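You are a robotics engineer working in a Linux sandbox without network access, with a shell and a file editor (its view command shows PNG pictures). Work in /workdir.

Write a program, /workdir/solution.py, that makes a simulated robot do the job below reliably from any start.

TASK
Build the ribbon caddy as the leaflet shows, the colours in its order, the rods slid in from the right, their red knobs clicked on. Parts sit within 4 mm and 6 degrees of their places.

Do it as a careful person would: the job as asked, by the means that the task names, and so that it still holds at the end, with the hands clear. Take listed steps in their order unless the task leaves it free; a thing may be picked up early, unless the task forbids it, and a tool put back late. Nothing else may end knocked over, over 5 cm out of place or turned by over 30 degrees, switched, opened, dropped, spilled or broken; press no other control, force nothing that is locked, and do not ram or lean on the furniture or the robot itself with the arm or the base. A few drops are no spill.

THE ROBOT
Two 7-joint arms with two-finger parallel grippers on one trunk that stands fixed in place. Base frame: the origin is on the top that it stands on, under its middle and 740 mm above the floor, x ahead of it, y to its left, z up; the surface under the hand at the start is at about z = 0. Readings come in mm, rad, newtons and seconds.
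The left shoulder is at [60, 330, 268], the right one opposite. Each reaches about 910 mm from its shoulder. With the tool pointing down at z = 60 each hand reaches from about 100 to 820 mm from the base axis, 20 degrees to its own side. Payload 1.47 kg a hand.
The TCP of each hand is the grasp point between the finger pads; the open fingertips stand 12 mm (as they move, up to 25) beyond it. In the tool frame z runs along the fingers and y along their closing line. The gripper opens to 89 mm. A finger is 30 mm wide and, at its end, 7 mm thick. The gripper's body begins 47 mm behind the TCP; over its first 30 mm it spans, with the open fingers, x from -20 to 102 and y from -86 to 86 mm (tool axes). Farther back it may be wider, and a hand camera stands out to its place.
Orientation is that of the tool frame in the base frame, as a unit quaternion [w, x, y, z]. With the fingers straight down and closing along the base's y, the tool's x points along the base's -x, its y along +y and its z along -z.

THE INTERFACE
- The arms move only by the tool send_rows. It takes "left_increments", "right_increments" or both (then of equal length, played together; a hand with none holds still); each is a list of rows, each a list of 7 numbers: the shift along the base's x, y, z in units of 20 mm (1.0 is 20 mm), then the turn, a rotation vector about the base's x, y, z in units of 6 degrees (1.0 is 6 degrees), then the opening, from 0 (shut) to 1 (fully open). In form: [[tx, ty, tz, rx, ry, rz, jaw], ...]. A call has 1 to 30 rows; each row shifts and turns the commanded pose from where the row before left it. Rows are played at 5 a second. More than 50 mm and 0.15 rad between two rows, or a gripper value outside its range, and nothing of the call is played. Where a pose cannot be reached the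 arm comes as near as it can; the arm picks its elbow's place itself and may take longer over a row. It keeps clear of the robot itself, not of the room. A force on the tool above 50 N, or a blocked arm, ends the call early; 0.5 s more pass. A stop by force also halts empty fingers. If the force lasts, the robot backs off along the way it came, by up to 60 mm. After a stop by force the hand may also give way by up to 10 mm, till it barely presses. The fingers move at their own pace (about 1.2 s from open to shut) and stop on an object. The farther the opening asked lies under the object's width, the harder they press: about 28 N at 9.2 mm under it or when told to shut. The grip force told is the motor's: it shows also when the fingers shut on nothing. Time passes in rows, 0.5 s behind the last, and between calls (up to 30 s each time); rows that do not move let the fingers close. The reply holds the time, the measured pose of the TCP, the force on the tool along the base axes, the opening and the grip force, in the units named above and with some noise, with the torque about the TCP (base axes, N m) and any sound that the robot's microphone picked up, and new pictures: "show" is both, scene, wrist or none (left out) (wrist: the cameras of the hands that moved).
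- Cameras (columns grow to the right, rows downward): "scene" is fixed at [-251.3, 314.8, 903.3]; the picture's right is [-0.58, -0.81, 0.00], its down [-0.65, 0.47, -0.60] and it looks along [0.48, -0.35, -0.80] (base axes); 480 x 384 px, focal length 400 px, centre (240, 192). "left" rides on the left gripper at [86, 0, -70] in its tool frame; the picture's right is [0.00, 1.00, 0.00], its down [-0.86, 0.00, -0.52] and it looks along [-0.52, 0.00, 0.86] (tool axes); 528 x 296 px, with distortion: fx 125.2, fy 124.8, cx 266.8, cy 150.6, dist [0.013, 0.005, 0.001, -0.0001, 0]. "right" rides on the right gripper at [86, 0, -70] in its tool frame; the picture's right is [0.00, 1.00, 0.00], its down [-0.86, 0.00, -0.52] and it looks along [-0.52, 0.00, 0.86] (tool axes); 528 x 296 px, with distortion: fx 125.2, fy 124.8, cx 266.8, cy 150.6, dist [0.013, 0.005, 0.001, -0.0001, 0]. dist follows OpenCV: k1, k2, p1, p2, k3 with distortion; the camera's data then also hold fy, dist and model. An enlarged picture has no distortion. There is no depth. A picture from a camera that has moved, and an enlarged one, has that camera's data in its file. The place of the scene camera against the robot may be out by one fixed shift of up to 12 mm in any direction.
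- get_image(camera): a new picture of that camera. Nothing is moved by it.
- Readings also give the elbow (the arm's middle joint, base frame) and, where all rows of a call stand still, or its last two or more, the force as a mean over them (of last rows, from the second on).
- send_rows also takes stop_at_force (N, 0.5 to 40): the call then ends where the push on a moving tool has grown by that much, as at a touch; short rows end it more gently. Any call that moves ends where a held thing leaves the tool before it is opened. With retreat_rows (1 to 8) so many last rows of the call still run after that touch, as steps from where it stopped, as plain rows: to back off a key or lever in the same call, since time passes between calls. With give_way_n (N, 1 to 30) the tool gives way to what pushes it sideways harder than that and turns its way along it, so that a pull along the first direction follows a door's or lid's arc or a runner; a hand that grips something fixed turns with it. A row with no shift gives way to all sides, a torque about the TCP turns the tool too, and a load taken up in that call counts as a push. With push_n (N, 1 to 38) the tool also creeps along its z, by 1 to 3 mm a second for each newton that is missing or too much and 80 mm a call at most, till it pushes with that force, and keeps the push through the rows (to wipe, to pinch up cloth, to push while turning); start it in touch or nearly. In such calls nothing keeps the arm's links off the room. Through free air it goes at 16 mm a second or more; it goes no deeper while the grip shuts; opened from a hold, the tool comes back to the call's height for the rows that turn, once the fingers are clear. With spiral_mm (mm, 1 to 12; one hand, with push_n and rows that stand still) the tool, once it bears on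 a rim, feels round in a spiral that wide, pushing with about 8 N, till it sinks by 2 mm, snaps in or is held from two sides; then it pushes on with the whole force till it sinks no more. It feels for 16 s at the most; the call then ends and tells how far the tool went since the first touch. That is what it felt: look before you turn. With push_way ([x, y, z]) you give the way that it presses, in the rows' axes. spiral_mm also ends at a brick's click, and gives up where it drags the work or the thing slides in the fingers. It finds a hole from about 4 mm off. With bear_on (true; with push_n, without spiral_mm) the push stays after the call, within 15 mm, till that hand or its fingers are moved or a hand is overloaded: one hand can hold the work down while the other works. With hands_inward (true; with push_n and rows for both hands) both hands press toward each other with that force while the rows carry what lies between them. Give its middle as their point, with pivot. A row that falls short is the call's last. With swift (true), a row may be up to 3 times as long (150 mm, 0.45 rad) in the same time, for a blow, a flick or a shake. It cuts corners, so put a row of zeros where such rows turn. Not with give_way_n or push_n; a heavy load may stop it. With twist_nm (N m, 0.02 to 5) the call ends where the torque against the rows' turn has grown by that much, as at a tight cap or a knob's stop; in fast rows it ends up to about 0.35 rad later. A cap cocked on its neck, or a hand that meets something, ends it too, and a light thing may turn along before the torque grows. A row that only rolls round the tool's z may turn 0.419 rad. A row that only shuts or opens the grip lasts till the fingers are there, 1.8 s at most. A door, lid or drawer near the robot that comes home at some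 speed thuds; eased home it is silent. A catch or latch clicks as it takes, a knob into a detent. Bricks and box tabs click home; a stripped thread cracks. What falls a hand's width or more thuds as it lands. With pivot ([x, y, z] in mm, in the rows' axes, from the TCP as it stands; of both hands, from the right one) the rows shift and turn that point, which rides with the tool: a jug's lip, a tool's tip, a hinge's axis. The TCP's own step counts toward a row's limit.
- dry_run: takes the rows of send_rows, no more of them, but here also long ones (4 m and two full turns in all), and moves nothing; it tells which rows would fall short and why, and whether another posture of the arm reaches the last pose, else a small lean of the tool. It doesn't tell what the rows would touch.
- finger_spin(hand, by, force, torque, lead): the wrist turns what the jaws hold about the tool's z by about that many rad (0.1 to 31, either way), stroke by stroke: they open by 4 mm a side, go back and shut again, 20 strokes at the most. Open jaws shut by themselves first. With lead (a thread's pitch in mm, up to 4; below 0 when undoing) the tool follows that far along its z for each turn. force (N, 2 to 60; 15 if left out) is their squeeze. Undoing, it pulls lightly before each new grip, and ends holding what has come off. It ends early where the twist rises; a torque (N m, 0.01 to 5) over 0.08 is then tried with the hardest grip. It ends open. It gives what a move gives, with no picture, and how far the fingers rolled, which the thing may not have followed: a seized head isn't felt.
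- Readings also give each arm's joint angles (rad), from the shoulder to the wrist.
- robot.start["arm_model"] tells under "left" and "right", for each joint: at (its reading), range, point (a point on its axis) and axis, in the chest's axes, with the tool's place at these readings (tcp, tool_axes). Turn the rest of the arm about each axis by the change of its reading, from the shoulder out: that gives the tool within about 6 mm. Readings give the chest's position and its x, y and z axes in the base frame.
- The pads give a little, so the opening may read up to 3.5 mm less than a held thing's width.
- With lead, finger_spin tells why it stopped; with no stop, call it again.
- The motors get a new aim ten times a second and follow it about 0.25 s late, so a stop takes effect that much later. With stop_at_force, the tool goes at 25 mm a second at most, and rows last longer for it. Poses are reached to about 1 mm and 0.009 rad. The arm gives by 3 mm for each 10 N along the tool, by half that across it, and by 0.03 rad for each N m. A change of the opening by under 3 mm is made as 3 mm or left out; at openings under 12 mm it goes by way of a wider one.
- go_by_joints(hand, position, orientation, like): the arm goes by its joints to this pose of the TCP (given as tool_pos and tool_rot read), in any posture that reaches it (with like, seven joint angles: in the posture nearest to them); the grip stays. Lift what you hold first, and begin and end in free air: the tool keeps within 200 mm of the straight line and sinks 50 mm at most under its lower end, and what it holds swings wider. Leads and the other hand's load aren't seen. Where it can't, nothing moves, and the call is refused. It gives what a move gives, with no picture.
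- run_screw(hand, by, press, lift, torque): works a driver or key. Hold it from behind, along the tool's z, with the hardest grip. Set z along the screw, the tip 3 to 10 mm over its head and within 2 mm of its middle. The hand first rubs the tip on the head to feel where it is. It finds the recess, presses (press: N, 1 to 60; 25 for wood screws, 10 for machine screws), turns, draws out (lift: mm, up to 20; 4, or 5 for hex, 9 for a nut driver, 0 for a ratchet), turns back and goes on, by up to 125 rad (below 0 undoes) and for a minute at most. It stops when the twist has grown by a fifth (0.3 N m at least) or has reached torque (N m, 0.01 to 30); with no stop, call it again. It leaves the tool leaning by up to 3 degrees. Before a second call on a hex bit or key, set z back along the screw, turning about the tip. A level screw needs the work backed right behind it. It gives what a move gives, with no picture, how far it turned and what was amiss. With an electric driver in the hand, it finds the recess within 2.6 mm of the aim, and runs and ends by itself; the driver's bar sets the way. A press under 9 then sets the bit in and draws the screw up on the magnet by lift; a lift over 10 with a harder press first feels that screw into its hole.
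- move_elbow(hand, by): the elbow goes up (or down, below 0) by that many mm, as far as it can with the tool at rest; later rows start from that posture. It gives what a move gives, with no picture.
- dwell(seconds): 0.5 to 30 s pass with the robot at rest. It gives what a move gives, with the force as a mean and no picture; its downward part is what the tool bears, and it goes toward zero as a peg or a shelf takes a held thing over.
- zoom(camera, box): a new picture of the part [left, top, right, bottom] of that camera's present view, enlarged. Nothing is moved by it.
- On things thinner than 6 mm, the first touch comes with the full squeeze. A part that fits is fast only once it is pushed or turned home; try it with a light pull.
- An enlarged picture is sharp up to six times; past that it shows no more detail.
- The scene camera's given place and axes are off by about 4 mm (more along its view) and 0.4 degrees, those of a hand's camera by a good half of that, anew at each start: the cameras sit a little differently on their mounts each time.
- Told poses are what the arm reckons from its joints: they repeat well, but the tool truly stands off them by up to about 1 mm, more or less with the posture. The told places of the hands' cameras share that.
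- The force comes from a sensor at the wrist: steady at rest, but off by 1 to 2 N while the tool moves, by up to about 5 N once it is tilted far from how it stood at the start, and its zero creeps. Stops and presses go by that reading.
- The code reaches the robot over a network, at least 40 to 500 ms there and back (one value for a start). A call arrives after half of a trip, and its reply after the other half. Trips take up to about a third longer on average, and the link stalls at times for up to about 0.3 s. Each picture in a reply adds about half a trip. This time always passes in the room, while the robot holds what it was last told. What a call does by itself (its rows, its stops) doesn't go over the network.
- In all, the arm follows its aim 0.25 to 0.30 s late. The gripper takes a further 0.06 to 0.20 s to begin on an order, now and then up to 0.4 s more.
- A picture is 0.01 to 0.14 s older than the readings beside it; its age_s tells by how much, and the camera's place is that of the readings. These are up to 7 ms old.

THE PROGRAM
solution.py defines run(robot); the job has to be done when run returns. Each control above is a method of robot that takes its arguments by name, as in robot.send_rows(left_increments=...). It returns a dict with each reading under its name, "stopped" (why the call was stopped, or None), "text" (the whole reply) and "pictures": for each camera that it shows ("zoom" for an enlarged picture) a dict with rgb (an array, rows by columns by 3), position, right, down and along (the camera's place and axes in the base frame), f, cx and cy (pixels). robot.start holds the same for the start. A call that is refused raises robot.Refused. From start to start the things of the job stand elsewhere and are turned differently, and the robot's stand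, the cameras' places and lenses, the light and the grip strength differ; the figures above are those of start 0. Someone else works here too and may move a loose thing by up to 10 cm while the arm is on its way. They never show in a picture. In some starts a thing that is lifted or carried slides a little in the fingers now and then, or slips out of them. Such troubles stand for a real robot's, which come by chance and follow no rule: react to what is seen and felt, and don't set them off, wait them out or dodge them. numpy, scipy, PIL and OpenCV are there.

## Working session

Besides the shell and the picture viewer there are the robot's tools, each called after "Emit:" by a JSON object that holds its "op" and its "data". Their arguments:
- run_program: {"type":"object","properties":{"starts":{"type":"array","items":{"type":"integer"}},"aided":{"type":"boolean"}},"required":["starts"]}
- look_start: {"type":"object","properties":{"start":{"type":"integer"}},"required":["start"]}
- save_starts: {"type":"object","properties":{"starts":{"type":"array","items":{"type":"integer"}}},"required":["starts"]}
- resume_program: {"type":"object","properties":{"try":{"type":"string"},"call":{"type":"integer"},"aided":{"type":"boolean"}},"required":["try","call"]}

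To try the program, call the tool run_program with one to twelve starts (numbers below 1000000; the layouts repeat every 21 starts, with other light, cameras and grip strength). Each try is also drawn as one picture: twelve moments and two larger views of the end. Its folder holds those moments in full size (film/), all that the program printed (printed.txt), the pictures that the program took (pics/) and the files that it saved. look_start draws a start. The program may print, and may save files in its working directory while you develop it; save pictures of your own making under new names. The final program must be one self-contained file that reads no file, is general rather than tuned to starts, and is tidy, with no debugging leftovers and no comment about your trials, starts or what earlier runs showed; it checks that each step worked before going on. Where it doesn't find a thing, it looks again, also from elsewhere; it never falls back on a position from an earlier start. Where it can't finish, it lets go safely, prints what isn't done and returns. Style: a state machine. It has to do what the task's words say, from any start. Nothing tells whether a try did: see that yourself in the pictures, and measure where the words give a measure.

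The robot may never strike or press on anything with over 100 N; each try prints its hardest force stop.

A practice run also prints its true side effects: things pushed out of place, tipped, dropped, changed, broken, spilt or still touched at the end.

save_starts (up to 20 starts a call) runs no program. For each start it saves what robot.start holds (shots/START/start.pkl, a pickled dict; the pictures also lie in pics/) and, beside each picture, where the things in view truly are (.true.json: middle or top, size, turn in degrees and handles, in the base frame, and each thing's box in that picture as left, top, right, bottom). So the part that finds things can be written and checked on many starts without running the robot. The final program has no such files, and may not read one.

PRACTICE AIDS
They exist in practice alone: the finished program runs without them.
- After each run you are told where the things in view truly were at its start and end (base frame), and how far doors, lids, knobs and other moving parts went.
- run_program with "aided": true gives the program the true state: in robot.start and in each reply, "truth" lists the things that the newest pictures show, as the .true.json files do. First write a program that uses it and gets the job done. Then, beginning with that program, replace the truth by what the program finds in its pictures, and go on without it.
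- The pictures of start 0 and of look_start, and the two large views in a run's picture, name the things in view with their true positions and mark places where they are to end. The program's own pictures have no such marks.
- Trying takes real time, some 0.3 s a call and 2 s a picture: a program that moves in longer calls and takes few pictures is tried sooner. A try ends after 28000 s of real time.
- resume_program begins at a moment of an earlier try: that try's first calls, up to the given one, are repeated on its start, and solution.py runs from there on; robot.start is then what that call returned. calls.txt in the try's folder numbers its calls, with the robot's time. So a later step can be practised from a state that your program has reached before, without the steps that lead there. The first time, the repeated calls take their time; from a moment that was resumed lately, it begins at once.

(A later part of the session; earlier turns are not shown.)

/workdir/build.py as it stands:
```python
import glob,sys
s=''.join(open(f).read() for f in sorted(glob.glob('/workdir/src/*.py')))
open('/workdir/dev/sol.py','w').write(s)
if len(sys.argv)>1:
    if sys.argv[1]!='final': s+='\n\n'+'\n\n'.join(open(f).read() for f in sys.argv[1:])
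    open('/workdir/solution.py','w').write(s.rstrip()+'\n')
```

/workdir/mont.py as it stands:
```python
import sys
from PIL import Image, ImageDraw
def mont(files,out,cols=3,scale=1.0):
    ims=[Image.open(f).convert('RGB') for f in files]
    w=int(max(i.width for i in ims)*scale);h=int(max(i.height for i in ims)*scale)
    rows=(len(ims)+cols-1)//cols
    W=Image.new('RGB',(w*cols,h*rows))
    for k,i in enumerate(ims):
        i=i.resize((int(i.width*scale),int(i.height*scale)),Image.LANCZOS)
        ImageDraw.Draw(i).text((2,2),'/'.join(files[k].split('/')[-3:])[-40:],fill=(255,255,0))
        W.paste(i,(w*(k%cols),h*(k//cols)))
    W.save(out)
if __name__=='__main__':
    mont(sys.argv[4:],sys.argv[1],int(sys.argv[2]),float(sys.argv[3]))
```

View /tmp/m1.png

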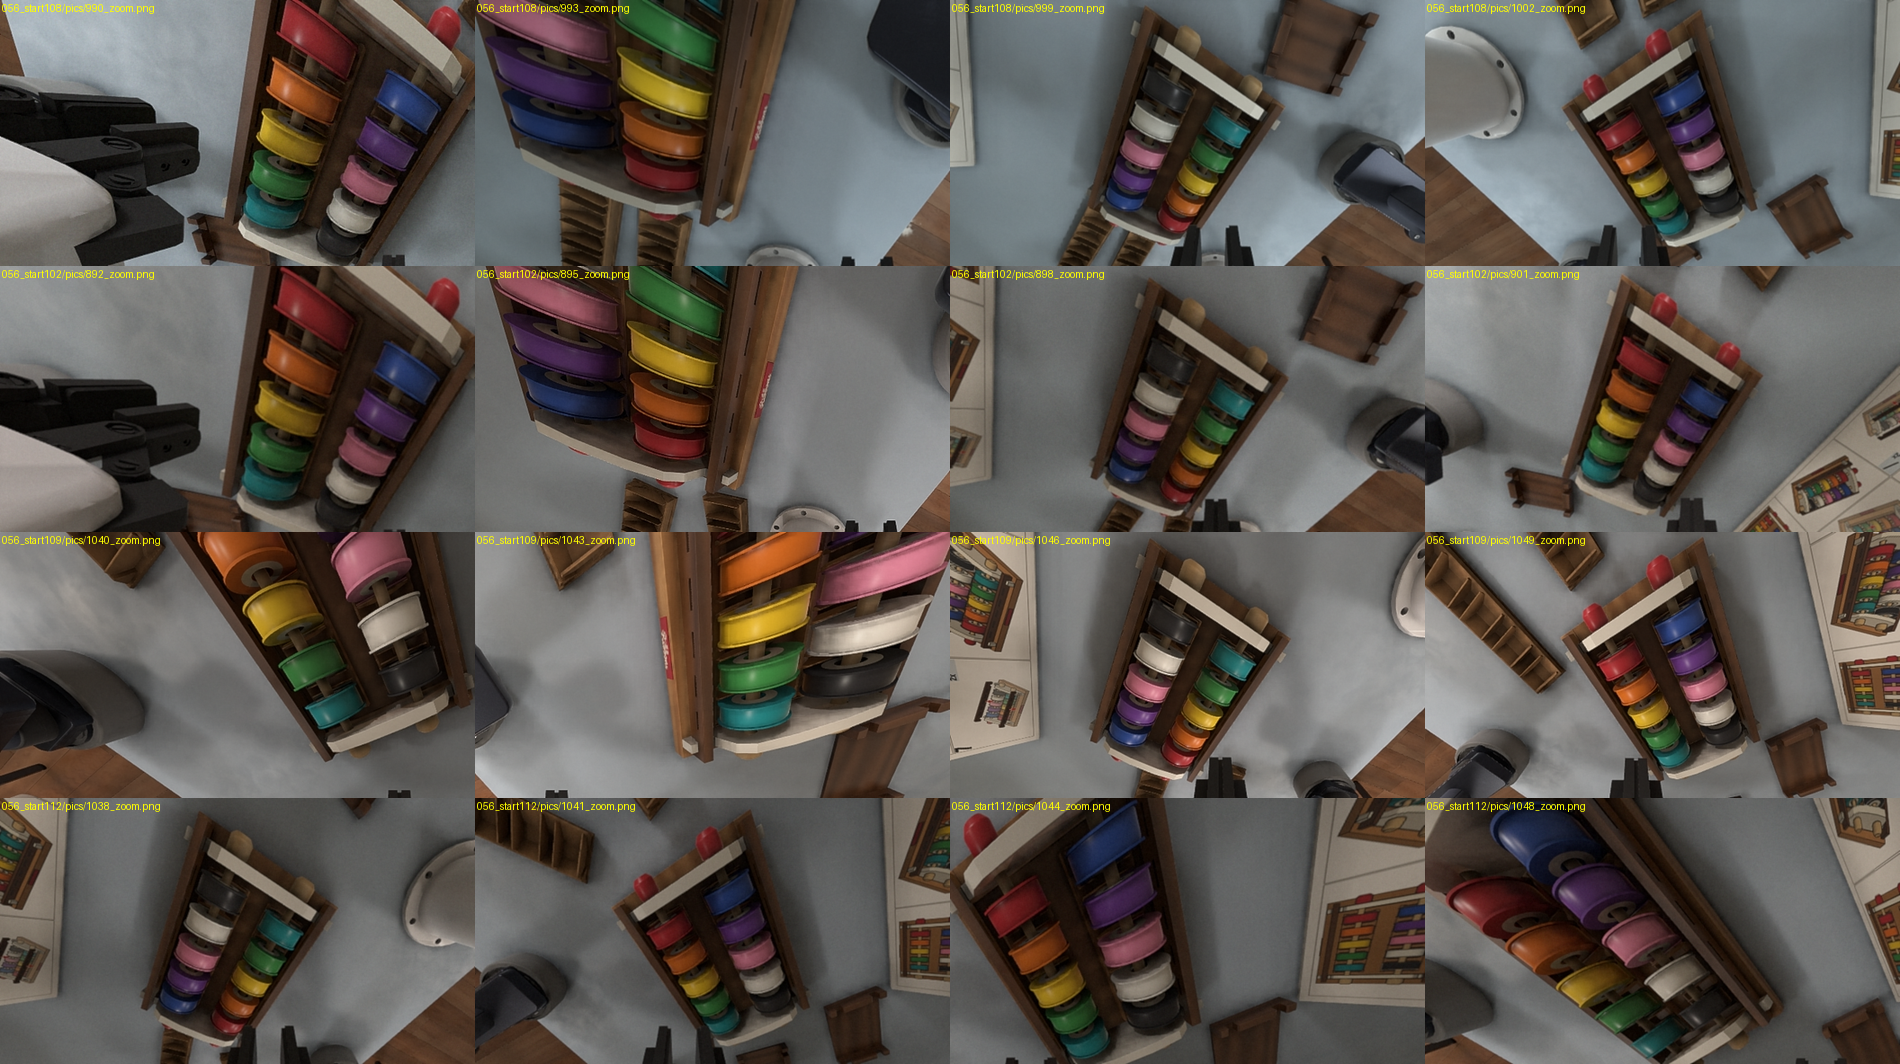

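```bash
cd /workdir && python3 build.py final && grep -nE 'pickle|imwrite|truth|open\(' solution.py; awk 'length>120' src/*.py | head; wc -l solution.py; python3 -c "import solution; print('ok')"; diff /tmp/solution_055.py solution.py | head -200
```

```text
1214:        def is_open(start, end):
1220:            return next((way for way in shortest if is_open(way[-1], stop)), None)
1222:        if not is_open(goal, goal):
1224:        if is_open(arm.joints, goal):
2435 solution.py
ok
1682,1699c1682,1707
<     def tell_ends(self, knob, view):
<         """Make sure that a knob is not end for end: by its dark hole where an end is in view, else by its bevel."""
<         believed, flipped = poses = knob.pose, knob.pose @ shift(2 * KNOB.middle) @ turn(Z, 180)
<         facing = unit(place(view.camera) - knob.middle()) @ believed[:3, 0]
<         if abs(facing) > 0.65:
<             rings = [apply(believed if facing > 0 else flipped, lathe([(0, radius)])) for radius in (2.5, 7.5)]
<             inner, outer = np.median(sample(view.smooth, view.project(np.array(rings))[0])[..., 0], axis=1)
<             is_flipped = (inner < 0.7 * outer) != (facing > 0)
<         else:
<             closeness = []
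<             for pose in poses:
<                 knob.pose = pose
<                 fit({knob: level_doubt(knob, 3)}, [view], self.in_sight(), 3)
<                 closeness.append(Match(view, knob, self.in_sight(), 1.5).closeness())
<             is_flipped = closeness[1] > closeness[0] + 0.06
<         knob.pose = flipped if is_flipped else believed
<         if is_flipped:
<             raise Setback("the knob lies the other way round")
---
>     @staticmethod
>     def hole_vote(knob, view):
>         """1 if a knob's dark hole shows where it should, -1 if the end in view is the wrong one, else 0."""
>         facing = unit(place(view.camera) - knob.middle()) @ knob.pose[:3, 0]
>         if abs(facing) < 0.65:
>             return 0
>         end = (KNOB.high if facing > 0 else KNOB.low)[0]
>         rings = np.array([apply(knob.pose, lathe([(end, radius)])) for radius in (2.5, 7.5)])
>         inner, outer = np.median(sample(view.smooth, view.project(rings)[0])[..., 0], axis=1)
>         is_dark = inner < 0.7 * outer
>         return int(is_dark) if is_dark == (facing > 0) else -1
> 
>     def confirm_stance(self, knob, view):
>         """Make sure that a knob rests as believed; it is as long as it is wide, so only a close view tells."""
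>         believed, spot, found = knob.pose, shift(*knob.middle()[:2], knob.lowest()), []
>         rivals = [spot @ turn(Z, yaw) @ stance.centred(KNOB) for stance in KNOBS.stances for yaw in range(0, 360, 30)]
>         for guess in (believed, *rivals):
>             knob.pose = guess
>             fit({knob: level_doubt(knob)}, [view], self.in_sight(), 3)
>             agrees = knob.pose[:3, 0] @ believed[:3, 0] > 0.97
>             merit = Match(view, knob, self.in_sight(), 1.5).closeness() + 0.2 * self.hole_vote(knob, view)
>             found.append((merit + 0.08 * agrees, agrees, knob.pose))
>         _, agrees, best = max(found, key=lambda entry: entry[0])
>         knob.pose = believed if agrees else best
>         if not agrees:
>             raise Setback("the knob lies another way round")
2169c2177
<             self.eyes.tell_ends(part, view)
---
>             self.eyes.confirm_stance(part, view)
```

Emit:
{"op": "run_program", "data": {"starts": [114,115,116,117,118,119,120,121,122,104]}}

```text
start 114: the program ran to its end; ended at 1535 s after 810 calls; force stops 0; side effects: none; picture: runs/057_start114/film.png
truly, at the start (base frame, mm): caddy base middle [293.0, -97.0, 20.0], turned -174.0 degrees; end panel middle [295.0, -317.0, 40.0], turned 0.0 degrees; slotted bar middle [420.0, 160.0, 12.0], turned -90.0 degrees; end panel middle [296.0, -365.0, 40.0], turned 0.0 degrees; slotted bar middle [465.0, 265.0, 12.0], turned -87.0 degrees; satin ribbon reel middle [359.0, 181.0, 31.0], turned -177.0 degrees; satin ribbon reel middle [212.0, 175.0, 31.0], turned 166.0 degrees; satin ribbon reel middle [363.0, 93.0, 31.0], turned -177.0 degrees; satin ribbon reel middle [234.0, 260.0, 31.0], turned 166.0 degrees; satin ribbon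 reel middle [354.0, 269.0, 31.0], turned -177.0 degrees; satin ribbon reel middle [201.0, 132.0, 31.0], turned 166.0 degrees; satin ribbon reel middle [361.0, 137.0, 31.0], turned -177.0 degrees; satin ribbon reel middle [223.0, 217.0, 31.0], turned 166.0 degrees; satin ribbon reel middle [356.0, 225.0, 31.0], turned -177.0 degrees; satin ribbon reel middle [190.0, 90.0, 31.0], turned 166.0 degrees; reel rod middle [422.0, -394.0, 17.0], turned -179.0 degrees
truly, at the end (base frame, mm): caddy base middle [286.0, -120.0, 20.0], turned -90.0 degrees; end panel middle [286.0, -12.0, 46.0], turned 0.0 degrees; slotted bar middle [366.0, -121.0, 40.0], turned -90.0 degrees; end panel middle [287.0, -230.0, 46.0], turned 0.0 degrees; slotted bar middle [206.0, -121.0, 40.0], turned -90.0 degrees; satin ribbon reel middle [246.0, -44.0, 51.0], turned 0.0 degrees; satin ribbon reel middle [247.0, -82.0, 51.0], turned 0.0 degrees; satin ribbon reel middle [246.0, -122.0, 51.0], turned 0.0 degrees; satin ribbon reel middle [247.0, -160.0, 51.0], turned 0.0 degrees; satin ribbon reel middle [247.0, -198.0, 51.0], turned 0.0 degrees; satin ribbon reel middle [324.0, -45.0, 51.0], turned 0.0 degrees; satin ribbon reel middle [324.0, -81.0, 51.0], turned 0.0 degrees; satin ribbon reel middle [325.0, -119.0, 51.0], turned 0.0 degrees; satin ribbon reel middle [325.0, -159.0, 51.0], turned -180.0 degrees; satin ribbon reel middle [325.0, -197.0, 51.0], turned 0.0 degrees; reel rod middle [325.0, -124.0, 52.0], turned -180.0 degrees
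The ribbon caddy is built.

start 115: the program ran to its end; ended at 1872 s after 888 calls; force stops 0; side effects: none; picture: runs/057_start115/film.png
truly, at the start (base frame, mm): caddy base middle [204.0, 71.0, 20.0], turned -109.0 degrees; end panel middle [286.0, -146.0, 40.0], turned -3.0 degrees; slotted bar middle [420.0, 360.0, 12.0], turned -90.0 degrees; end panel middle [284.0, -194.0, 40.0], turned -3.0 degrees; slotted bar middle [478.0, 339.0, 12.0], turned -95.0 degrees; satin ribbon reel middle [351.0, 387.0, 31.0], turned -177.0 degrees; satin ribbon reel middle [192.0, 380.0, 31.0], turned -164.0 degrees; satin ribbon reel middle [356.0, 299.0, 31.0], turned -177.0 degrees; satin ribbon reel middle [168.0, 464.0, 31.0], turned -164.0 degrees; satin ribbon reel middle [347.0, 475.0, 31.0], turned -177.0 degrees; satin ribbon reel middle [205.0, 337.0, 31.0], turned -164.0 degrees; satin ribbon reel middle [354.0, 343.0, 31.0], turned -177.0 degrees; satin ribbon reel middle [180.0, 422.0, 31.0], turned -164.0 degrees; satin ribbon reel middle [349.0, 431.0, 31.0], turned -177.0 degrees; satin ribbon reel middle [217.0, 295.0, 31.0], turned -164.0 degrees; reel rod middle [417.0, -187.0, 17.0], turned 179.0 degrees
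truly, at the end (base frame, mm): caddy base middle [277.0, 70.0, 20.0], turned -90.0 degrees; end panel middle [276.0, 179.0, 46.0], turned 0.0 degrees; slotted bar middle [197.0, 71.0, 40.0], turned -90.0 degrees; end panel middle [277.0, -39.0, 46.0], turned 0.0 degrees; slotted bar middle [357.0, 70.0, 40.0], turned -90.0 degrees; satin ribbon reel middle [238.0, 146.0, 51.0], turned 180.0 degrees; satin ribbon reel middle [238.0, 109.0, 51.0], turned 180.0 degrees; satin ribbon reel middle [238.0, 70.0, 51.0], turned 180.0 degrees; satin ribbon reel middle [238.0, 31.0, 51.0], turned 1.0 degrees; satin ribbon reel middle [238.0, -7.0, 51.0], turned 180.0 degrees; satin ribbon reel middle [316.0, 146.0, 51.0], turned 0.0 degrees; satin ribbon reel middle [316.0, 109.0, 51.0], turned 0.0 degrees; satin ribbon reel middle [316.0, 71.0, 51.0], turned 0.0 degrees; satin ribbon reel middle [316.0, 31.0, 51.0], turned 0.0 degrees; satin ribbon reel middle [316.0, -7.0, 51.0], turned 0.0 degrees; reel rod middle [316.0, 67.0, 52.0], turned -180.0 degrees
SET_DOWN: the base slipped out of the fingers
ALIGN: the rod has slid in the fingers
GRASP: the knob slipped out of the fingers
The ribbon caddy is built.

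start 116: the program ran to its end; ended at 1467 s after 747 calls; force stops 0; side effects: none; picture: runs/057_start116/film.png
truly, at the start (base frame, mm): caddy base middle [228.0, 65.0, 20.0], turned -88.0 degrees; end panel middle [236.0, -161.0, 40.0], turned 2.0 degrees; slotted bar middle [423.0, 388.0, 12.0], turned 96.0 degrees; end panel middle [238.0, -209.0, 40.0], turned 2.0 degrees; slotted bar middle [480.0, 372.0, 12.0], turned -95.0 degrees; satin ribbon reel middle [320.0, 370.0, 31.0], turned 180.0 degrees; satin ribbon reel middle [238.0, 329.0, 31.0], turned -178.0 degrees; satin ribbon reel middle [320.0, 282.0, 31.0], turned 180.0 degrees; satin ribbon reel middle [234.0, 417.0, 31.0], turned -178.0 degrees; satin ribbon reel middle [320.0, 458.0, 31.0], turned 180.0 degrees; satin ribbon reel middle [239.0, 285.0, 31.0], turned -178.0 degrees; satin ribbon reel middle [320.0, 326.0, 31.0], turned 180.0 degrees; satin ribbon reel middle [236.0, 373.0, 31.0], turned -178.0 degrees; satin ribbon reel middle [320.0, 414.0, 31.0], turned 180.0 degrees; satin ribbon reel middle [241.0, 241.0, 31.0], turned -178.0 degrees; reel rod middle [365.0, -89.0, 17.0], turned -178.0 degrees
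truly, at the end (base frame, mm): caddy base middle [223.0, 11.0, 20.0], turned -89.0 degrees; end panel middle [221.0, 120.0, 46.0], turned 1.0 degrees; slotted bar middle [302.0, 12.0, 40.0], turned 91.0 degrees; end panel middle [223.0, -98.0, 46.0], turned 1.0 degrees; slotted bar middle [142.0, 10.0, 40.0], turned -89.0 degrees; satin ribbon reel middle [183.0, 86.0, 51.0], turned 1.0 degrees; satin ribbon reel middle [183.0, 49.0, 51.0], turned 1.0 degrees; satin ribbon reel middle [183.0, 10.0, 51.0], turned 1.0 degrees; satin ribbon reel middle [184.0, -28.0, 51.0], turned 1.0 degrees; satin ribbon reel middle [184.0, -66.0, 51.0], turned 1.0 degrees; satin ribbon reel middle [261.0, 89.0, 51.0], turned -179.0 degrees; satin ribbon reel middle [261.0, 51.0, 51.0], turned 1.0 degrees; satin ribbon reel middle [261.0, 13.0, 51.0], turned 1.0 degrees; satin ribbon reel middle [262.0, -26.0, 51.0], turned 1.0 degrees; satin ribbon reel middle [263.0, -65.0, 51.0], turned 1.0 degrees; reel rod middle [262.0, 7.0, 52.0], turned 1.0 degrees
The ribbon caddy is built.

start 117: the program ran to its end; ended at 1344 s after 767 calls; force stops 0; side effects: none; picture: runs/057_start117/film.png
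truly, at the start (base frame, mm): caddy base middle [234.0, -26.0, 20.0], turned 130.0 degrees; end panel middle [283.0, -237.0, 40.0], turned 7.0 degrees; slotted bar middle [425.0, 255.0, 12.0], turned -85.0 degrees; end panel middle [288.0, -285.0, 40.0], turned 7.0 degrees; slotted bar middle [483.0, 256.0, 12.0], turned -95.0 degrees; satin ribbon reel middle [333.0, 313.0, 31.0], turned -172.0 degrees; satin ribbon reel middle [209.0, 272.0, 31.0], turned 160.0 degrees; satin ribbon reel middle [346.0, 226.0, 31.0], turned -172.0 degrees; satin ribbon reel middle [239.0, 355.0, 31.0], turned 160.0 degrees; satin ribbon reel middle [321.0, 400.0, 31.0], turned -172.0 degrees; satin ribbon reel middle [195.0, 231.0, 31.0], turned 160.0 degrees; satin ribbon reel middle [340.0, 269.0, 31.0], turned -172.0 degrees; satin ribbon reel middle [224.0, 314.0, 31.0], turned 160.0 degrees; satin ribbon reel middle [327.0, 356.0, 31.0], turned -172.0 degrees; satin ribbon reel middle [180.0, 190.0, 31.0], turned 160.0 degrees; reel rod middle [426.0, -270.0, 17.0], turned 180.0 degrees
truly, at the end (base frame, mm): caddy base middle [284.0, -7.0, 20.0], turned -89.0 degrees; end panel middle [283.0, 101.0, 46.0], turned 1.0 degrees; slotted bar middle [364.0, -6.0, 40.0], turned -89.0 degrees; end panel middle [285.0, -117.0, 46.0], turned 1.0 degrees; slotted bar middle [204.0, -9.0, 40.0], turned -89.0 degrees; satin ribbon reel middle [245.0, 67.0, 51.0], turned -179.0 degrees; satin ribbon reel middle [245.0, 31.0, 51.0], turned 1.0 degrees; satin ribbon reel middle [246.0, -7.0, 51.0], turned -167.0 degrees; satin ribbon reel middle [246.0, -47.0, 51.0], turned 2.0 degrees; satin ribbon reel middle [246.0, -85.0, 51.0], turned -179.0 degrees; satin ribbon reel middle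 [323.0, 68.0, 51.0], turned 1.0 degrees; satin ribbon reel middle [323.0, 31.0, 51.0], turned -179.0 degrees; satin ribbon reel middle [323.0, -6.0, 51.0], turned 1.0 degrees; satin ribbon reel middle [324.0, -44.0, 51.0], turned 1.0 degrees; satin ribbon reel middle [324.0, -83.0, 51.0], turned 1.0 degrees; reel rod middle [323.0, -10.0, 52.0], turned -179.0 degrees
ALIGN: the end panel has slid in the fingers
ALIGN: the pink reel has slid in the fingers
The ribbon caddy is built.

start 118: the program ran to its end; ended at 2175 s after 1234 calls; force stops 0; side effects: none; picture: runs/057_start118/film.png
truly, at the start (base frame, mm): caddy base middle [295.0, -137.0, 20.0], turned 93.0 degrees; end panel middle [264.0, -367.0, 40.0], turned -25.0 degrees; slotted bar middle [410.0, 166.0, 12.0], turned -79.0 degrees; end panel middle [243.0, -410.0, 40.0], turned -25.0 degrees; slotted bar middle [486.0, 139.0, 12.0], turned -94.0 degrees; satin ribbon reel middle [274.0, 155.0, 31.0], turned -146.0 degrees; satin ribbon reel middle [125.0, 139.0, 31.0], turned -174.0 degrees; satin ribbon reel middle [324.0, 82.0, 31.0], turned -146.0 degrees; satin ribbon reel middle [116.0, 226.0, 31.0], turned -174.0 degrees; satin ribbon reel middle [225.0, 227.0, 31.0], turned -146.0 degrees; satin ribbon reel middle [129.0, 95.0, 31.0], turned -174.0 degrees; satin ribbon reel middle [299.0, 118.0, 31.0], turned -146.0 degrees; satin ribbon reel middle [120.0, 182.0, 31.0], turned -174.0 degrees; satin ribbon reel middle [250.0, 191.0, 31.0], turned -146.0 degrees; satin ribbon reel middle [134.0, 51.0, 31.0], turned -174.0 degrees; reel rod middle [426.0, -370.0, 17.0], turned 180.0 degrees
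truly, at the end (base frame, mm): caddy base middle [286.0, -116.0, 20.0], turned -91.0 degrees; end panel middle [287.0, -7.0, 46.0], turned -1.0 degrees; slotted bar middle [206.0, -116.0, 40.0], turned -90.0 degrees; end panel middle [285.0, -225.0, 46.0], turned 0.0 degrees; slotted bar middle [366.0, -117.0, 40.0], turned -90.0 degrees; satin ribbon reel middle [248.0, -39.0, 51.0], turned 179.0 degrees; satin ribbon reel middle [247.0, -77.0, 51.0], turned 179.0 degrees; satin ribbon reel middle [247.0, -116.0, 51.0], turned 179.0 degrees; satin ribbon reel middle [246.0, -154.0, 51.0], turned 179.0 degrees; satin ribbon reel middle [246.0, -192.0, 51.0], turned 179.0 degrees; satin ribbon reel middle [326.0, -40.0, 51.0], turned 179.0 degrees; satin ribbon reel middle [325.0, -78.0, 51.0], turned -15.0 degrees; satin ribbon reel middle [325.0, -117.0, 51.0], turned 179.0 degrees; satin ribbon reel middle [324.0, -155.0, 51.0], turned -1.0 degrees; satin ribbon reel middle [324.0, -193.0, 51.0], turned 179.0 degrees; reel rod middle [325.0, -119.0, 52.0], turned 180.0 degrees
ALIGN: the black reel has slid in the fingers
ALIGN: the black reel is not seen clearly before its seat
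ALIGN: the black reel is not seen clearly before its seat
SLIDE_ROD: the rod stopped 241 mm short
REVIEW: the slotted bar does not sit in its seat
REVIEW: the slotted bar does not sit in its seat
REVIEW: the slotted bar does not sit in its seat
REVIEW: the slotted bar does not sit in its seat
REVIEW: the slotted bar does not sit in its seat
The ribbon caddy is built.

start 119: the program ran to its end; ended at 1889 s after 1009 calls; force stops 0; side effects: none; picture: runs/057_start119/film.png
truly, at the start (base frame, mm): caddy base middle [254.0, -40.0, 20.0], turned -1.0 degrees; end panel middle [249.0, -221.0, 40.0], turned -37.0 degrees; slotted bar middle [397.0, 349.0, 12.0], turned 93.0 degrees; end panel middle [220.0, -260.0, 40.0], turned -37.0 degrees; slotted bar middle [497.0, 333.0, 12.0], turned -88.0 degrees; satin ribbon reel middle [288.0, 211.0, 31.0], turned 177.0 degrees; satin ribbon reel middle [203.0, 258.0, 31.0], turned 176.0 degrees; satin ribbon reel middle [282.0, 123.0, 31.0], turned 177.0 degrees; satin ribbon reel middle [208.0, 346.0, 31.0], turned 176.0 degrees; satin ribbon reel middle [293.0, 299.0, 31.0], turned 177.0 degrees; satin ribbon reel middle [200.0, 214.0, 31.0], turned 176.0 degrees; satin ribbon reel middle [285.0, 167.0, 31.0], turned 177.0 degrees; satin ribbon reel middle [205.0, 302.0, 31.0], turned 176.0 degrees; satin ribbon reel middle [290.0, 255.0, 31.0], turned 177.0 degrees; satin ribbon reel middle [197.0, 170.0, 31.0], turned 176.0 degrees; reel rod middle [393.0, -333.0, 17.0], turned -165.0 degrees
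truly, at the end (base frame, mm): caddy base middle [353.0, -44.0, 20.0], turned -75.0 degrees; end panel middle [380.0, -150.0, 46.0], turned 15.0 degrees; slotted bar middle [275.0, -65.0, 40.0], turned 105.0 degrees; end panel middle [324.0, 61.0, 46.0], turned -165.0 degrees; slotted bar middle [430.0, -24.0, 40.0], turned -75.0 degrees; satin ribbon reel middle [296.0, 19.0, 51.0], turned -165.0 degrees; satin ribbon reel middle [305.0, -17.0, 51.0], turned 15.0 degrees; satin ribbon reel middle [315.0, -53.0, 51.0], turned -165.0 degrees; satin ribbon reel middle [325.0, -91.0, 51.0], turned -168.0 degrees; satin ribbon reel middle [335.0, -128.0, 51.0], turned -165.0 degrees; satin ribbon reel middle [371.0, 39.0, 51.0], turned 15.0 degrees; satin ribbon reel middle [380.0, 4.0, 51.0], turned 15.0 degrees; satin ribbon reel middle [390.0, -33.0, 51.0], turned 15.0 degrees; satin ribbon reel middle [400.0, -71.0, 51.0], turned 15.0 degrees; satin ribbon reel middle [410.0, -109.0, 51.0], turned 15.0 degrees; reel rod middle [316.0, -57.0, 52.0], turned -165.0 degrees
GRASP: the end panel slipped out of the fingers
GRASP: the end panel was not gripped
GRASP: the end panel is not where it had been seen
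LOWER: the green reel stopped 3 mm short
The ribbon caddy is built.

start 120: the program ran to its end; ended at 1229 s after 730 calls; force stops 0; side effects: none; picture: runs/057_start120/film.png
truly, at the start (base frame, mm): caddy base middle [201.0, 22.0, 20.0], turned 66.0 degrees; end panel middle [235.0, -240.0, 40.0], turned -2.0 degrees; slotted bar middle [379.0, 348.0, 12.0], turned -92.0 degrees; end panel middle [233.0, -288.0, 40.0], turned -2.0 degrees; slotted bar middle [416.0, 344.0, 12.0], turned -87.0 degrees; satin ribbon reel middle [309.0, 321.0, 31.0], turned -179.0 degrees; satin ribbon reel middle [193.0, 338.0, 31.0], turned -179.0 degrees; satin ribbon reel middle [310.0, 233.0, 31.0], turned -179.0 degrees; satin ribbon reel middle [192.0, 426.0, 31.0], turned -179.0 degrees; satin ribbon reel middle [308.0, 409.0, 31.0], turned -179.0 degrees; satin ribbon reel middle [194.0, 294.0, 31.0], turned -179.0 degrees; satin ribbon reel middle [309.0, 277.0, 31.0], turned -179.0 degrees; satin ribbon reel middle [192.0, 382.0, 31.0], turned -179.0 degrees; satin ribbon reel middle [309.0, 365.0, 31.0], turned -179.0 degrees; satin ribbon reel middle [194.0, 250.0, 31.0], turned -179.0 degrees; reel rod middle [376.0, -220.0, 17.0], turned 180.0 degrees
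truly, at the end (base frame, mm): caddy base middle [345.0, 60.0, 20.0], turned -90.0 degrees; end panel middle [346.0, 169.0, 46.0], turned 180.0 degrees; slotted bar middle [266.0, 60.0, 40.0], turned -90.0 degrees; end panel middle [345.0, -49.0, 46.0], turned 0.0 degrees; slotted bar middle [426.0, 59.0, 40.0], turned -90.0 degrees; satin ribbon reel middle [306.0, 136.0, 51.0], turned 0.0 degrees; satin ribbon reel middle [307.0, 99.0, 51.0], turned 0.0 degrees; satin ribbon reel middle [306.0, 61.0, 51.0], turned -180.0 degrees; satin ribbon reel middle [306.0, 22.0, 51.0], turned 0.0 degrees; satin ribbon reel middle [306.0, -17.0, 51.0], turned 0.0 degrees; satin ribbon reel middle [385.0, 137.0, 51.0], turned 0.0 degrees; satin ribbon reel middle [385.0, 99.0, 51.0], turned 180.0 degrees; satin ribbon reel middle [385.0, 61.0, 51.0], turned 0.0 degrees; satin ribbon reel middle [384.0, 21.0, 51.0], turned 180.0 degrees; satin ribbon reel middle [384.0, -16.0, 51.0], turned 0.0 degrees; reel rod middle [384.0, 56.0, 52.0], turned 0.0 degrees
The ribbon caddy is built.

start 121: the program ran to its end; ended at 1245 s after 739 calls; force stops 0; side effects: none; picture: runs/057_start121/film.png
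truly, at the start (base frame, mm): caddy base middle [236.0, 122.0, 20.0], turned -3.0 degrees; end panel middle [226.0, -74.0, 40.0], turned -26.0 degrees; slotted bar middle [161.0, 422.0, 12.0], turned -88.0 degrees; end panel middle [205.0, -117.0, 40.0], turned -26.0 degrees; slotted bar middle [507.0, 528.0, 12.0], turned -164.0 degrees; satin ribbon reel middle [335.0, 359.0, 31.0], turned 175.0 degrees; satin ribbon reel middle [240.0, 517.0, 31.0], turned 179.0 degrees; satin ribbon reel middle [328.0, 272.0, 31.0], turned 175.0 degrees; satin ribbon reel middle [242.0, 605.0, 31.0], turned 179.0 degrees; satin ribbon reel middle [343.0, 447.0, 31.0], turned 175.0 degrees; satin ribbon reel middle [239.0, 473.0, 31.0], turned 179.0 degrees; satin ribbon reel middle [332.0, 316.0, 31.0], turned 175.0 degrees; satin ribbon reel middle [241.0, 561.0, 31.0], turned 179.0 degrees; satin ribbon reel middle [339.0, 403.0, 31.0], turned 175.0 degrees; satin ribbon reel middle [238.0, 429.0, 31.0], turned 179.0 degrees; reel rod middle [409.0, -133.0, 17.0], turned -171.0 degrees
truly, at the end (base frame, mm): caddy base middle [285.0, 110.0, 20.0], turned -97.0 degrees; end panel middle [300.0, 217.0, 46.0], turned -7.0 degrees; slotted bar middle [365.0, 99.0, 40.0], turned 82.0 degrees; end panel middle [271.0, 1.0, 46.0], turned -7.0 degrees; slotted bar middle [206.0, 120.0, 40.0], turned 82.0 degrees; satin ribbon reel middle [256.0, 189.0, 51.0], turned -7.0 degrees; satin ribbon reel middle [252.0, 154.0, 51.0], turned -7.0 degrees; satin ribbon reel middle [247.0, 116.0, 51.0], turned -179.0 degrees; satin ribbon reel middle [242.0, 77.0, 51.0], turned 173.0 degrees; satin ribbon reel middle [237.0, 39.0, 51.0], turned -7.0 degrees; satin ribbon reel middle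 [334.0, 179.0, 51.0], turned -7.0 degrees; satin ribbon reel middle [329.0, 144.0, 51.0], turned 173.0 degrees; satin ribbon reel middle [324.0, 105.0, 51.0], turned -10.0 degrees; satin ribbon reel middle [319.0, 67.0, 51.0], turned -7.0 degrees; satin ribbon reel middle [314.0, 29.0, 51.0], turned -7.0 degrees; reel rod middle [324.0, 102.0, 52.0], turned -8.0 degrees
The ribbon caddy is built.

start 122: the program ran to its end; ended at 1362 s after 780 calls; force stops 0; side effects: none; picture: runs/057_start122/film.png
truly, at the start (base frame, mm): caddy base middle [286.0, -133.0, 20.0], turned -94.0 degrees; end panel middle [294.0, -355.0, 40.0], turned -15.0 degrees; slotted bar middle [418.0, 209.0, 12.0], turned -94.0 degrees; end panel middle [282.0, -402.0, 40.0], turned -15.0 degrees; slotted bar middle [483.0, 172.0, 12.0], turned 95.0 degrees; satin ribbon reel middle [324.0, 214.0, 31.0], turned 160.0 degrees; satin ribbon reel middle [193.0, 209.0, 31.0], turned 178.0 degrees; satin ribbon reel middle [294.0, 131.0, 31.0], turned 160.0 degrees; satin ribbon reel middle [196.0, 297.0, 31.0], turned 178.0 degrees; satin ribbon reel middle [354.0, 297.0, 31.0], turned 160.0 degrees; satin ribbon reel middle [191.0, 165.0, 31.0], turned 178.0 degrees; satin ribbon reel middle [309.0, 173.0, 31.0], turned 160.0 degrees; satin ribbon reel middle [194.0, 253.0, 31.0], turned 178.0 degrees; satin ribbon reel middle [339.0, 255.0, 31.0], turned 160.0 degrees; satin ribbon reel middle [189.0, 121.0, 31.0], turned 178.0 degrees; reel rod middle [426.0, -370.0, 17.0], turned 180.0 degrees
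truly, at the end (base frame, mm): caddy base middle [286.0, -132.0, 20.0], turned -94.0 degrees; end panel middle [294.0, -23.0, 46.0], turned -4.0 degrees; slotted bar middle [206.0, -126.0, 40.0], turned -94.0 degrees; end panel middle [277.0, -241.0, 46.0], turned -4.0 degrees; slotted bar middle [365.0, -139.0, 40.0], turned 86.0 degrees; satin ribbon reel middle [253.0, -52.0, 51.0], turned 176.0 degrees; satin ribbon reel middle [250.0, -90.0, 51.0], turned -6.0 degrees; satin ribbon reel middle [247.0, -129.0, 51.0], turned -151.0 degrees; satin ribbon reel middle [244.0, -167.0, 51.0], turned 176.0 degrees; satin ribbon reel middle [241.0, -205.0, 51.0], turned -4.0 degrees; satin ribbon reel middle [331.0, -59.0, 51.0], turned -4.0 degrees; satin ribbon reel middle [328.0, -96.0, 51.0], turned 176.0 degrees; satin ribbon reel middle [324.0, -134.0, 51.0], turned -4.0 degrees; satin ribbon reel middle [322.0, -173.0, 51.0], turned -4.0 degrees; satin ribbon reel middle [319.0, -210.0, 51.0], turned -4.0 degrees; reel rod middle [324.0, -138.0, 52.0], turned 176.0 degrees
ALIGN: the black reel has slid in the fingers
The ribbon caddy is built.

start 104: the program ran to its end; ended at 1492 s after 825 calls; force stops 0; side effects: none; picture: runs/057_start104/film.png
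truly, at the start (base frame, mm): caddy base middle [236.0, 26.0, 20.0], turned -58.0 degrees; end panel middle [250.0, -199.0, 40.0], turned -7.0 degrees; slotted bar middle [434.0, 288.0, 12.0], turned -85.0 degrees; end panel middle [244.0, -247.0, 40.0], turned -7.0 degrees; slotted bar middle [487.0, 325.0, 12.0], turned -92.0 degrees; satin ribbon reel middle [330.0, 320.0, 31.0], turned -155.0 degrees; satin ribbon reel middle [194.0, 337.0, 31.0], turned 175.0 degrees; satin ribbon reel middle [366.0, 240.0, 31.0], turned -155.0 degrees; satin ribbon reel middle [202.0, 424.0, 31.0], turned 175.0 degrees; satin ribbon reel middle [293.0, 400.0, 31.0], turned -155.0 degrees; satin ribbon reel middle [190.0, 293.0, 31.0], turned 175.0 degrees; satin ribbon reel middle [348.0, 280.0, 31.0], turned -155.0 degrees; satin ribbon reel middle [198.0, 381.0, 31.0], turned 175.0 degrees; satin ribbon reel middle [311.0, 360.0, 31.0], turned -155.0 degrees; satin ribbon reel middle [186.0, 249.0, 31.0], turned 175.0 degrees; reel rod middle [426.0, -220.0, 17.0], turned 180.0 degrees
truly, at the end (base frame, mm): caddy base middle [285.0, 30.0, 20.0], turned -90.0 degrees; end panel middle [285.0, 139.0, 46.0], turned 0.0 degrees; slotted bar middle [365.0, 30.0, 40.0], turned -90.0 degrees; end panel middle [285.0, -79.0, 46.0], turned -180.0 degrees; slotted bar middle [205.0, 29.0, 40.0], turned -90.0 degrees; satin ribbon reel middle [246.0, 106.0, 51.0], turned 0.0 degrees; satin ribbon reel middle [246.0, 68.0, 51.0], turned 0.0 degrees; satin ribbon reel middle [246.0, 29.0, 51.0], turned -12.0 degrees; satin ribbon reel middle [246.0, -8.0, 51.0], turned 0.0 degrees; satin ribbon reel middle [246.0, -47.0, 51.0], turned 0.0 degrees; satin ribbon reel middle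 [324.0, 105.0, 51.0], turned 0.0 degrees; satin ribbon reel middle [324.0, 69.0, 51.0], turned 0.0 degrees; satin ribbon reel middle [324.0, 31.0, 51.0], turned 0.0 degrees; satin ribbon reel middle [324.0, -8.0, 51.0], turned 0.0 degrees; satin ribbon reel middle [325.0, -46.0, 51.0], turned 0.0 degrees; reel rod middle [324.0, 27.0, 52.0], turned -180.0 degrees
FIT_KNOB: the knob slipped out of the fingers
The ribbon caddy is built.
```

```bash
cd /workdir && for s in 114 118; do ls runs/057_start$s/pics/*.png | sort -V | tail -4; done; python3 mont.py /tmp/m1.png 4 0.9 $(for s in 114 115 116 117 118; do ls runs/057_start$s/pics/*.png | sort -V | tail -4; done); python3 mont.py /tmp/m2.png 4 0.9 $(for s in 119 120 121 122 104; do ls runs/057_start$s/pics/*.png | sort -V | tail -4; done); ls runs/057_start118 runs/057_start118/film
```

```text
runs/057_start114/pics/854_zoom.png
runs/057_start114/pics/857_zoom.png
runs/057_start114/pics/860_zoom.png
runs/057_start114/pics/864_zoom.png
runs/057_start118/pics/1287_zoom.png
runs/057_start118/pics/1290_zoom.png
runs/057_start118/pics/1293_zoom.png
runs/057_start118/pics/1296_zoom.png
runs/057_start118:
calls.txt
film
film.png
pics
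printed.txt
solution.py

runs/057_start118/film:
00_0s.png
01_49s.png
02_92s.png
03_220s.png
04_344s.png
05_523s.png
06_723s.png
07_993s.png
08_1245s.png
09_1535s.png
10_1795s.png
11_2175s.png
```

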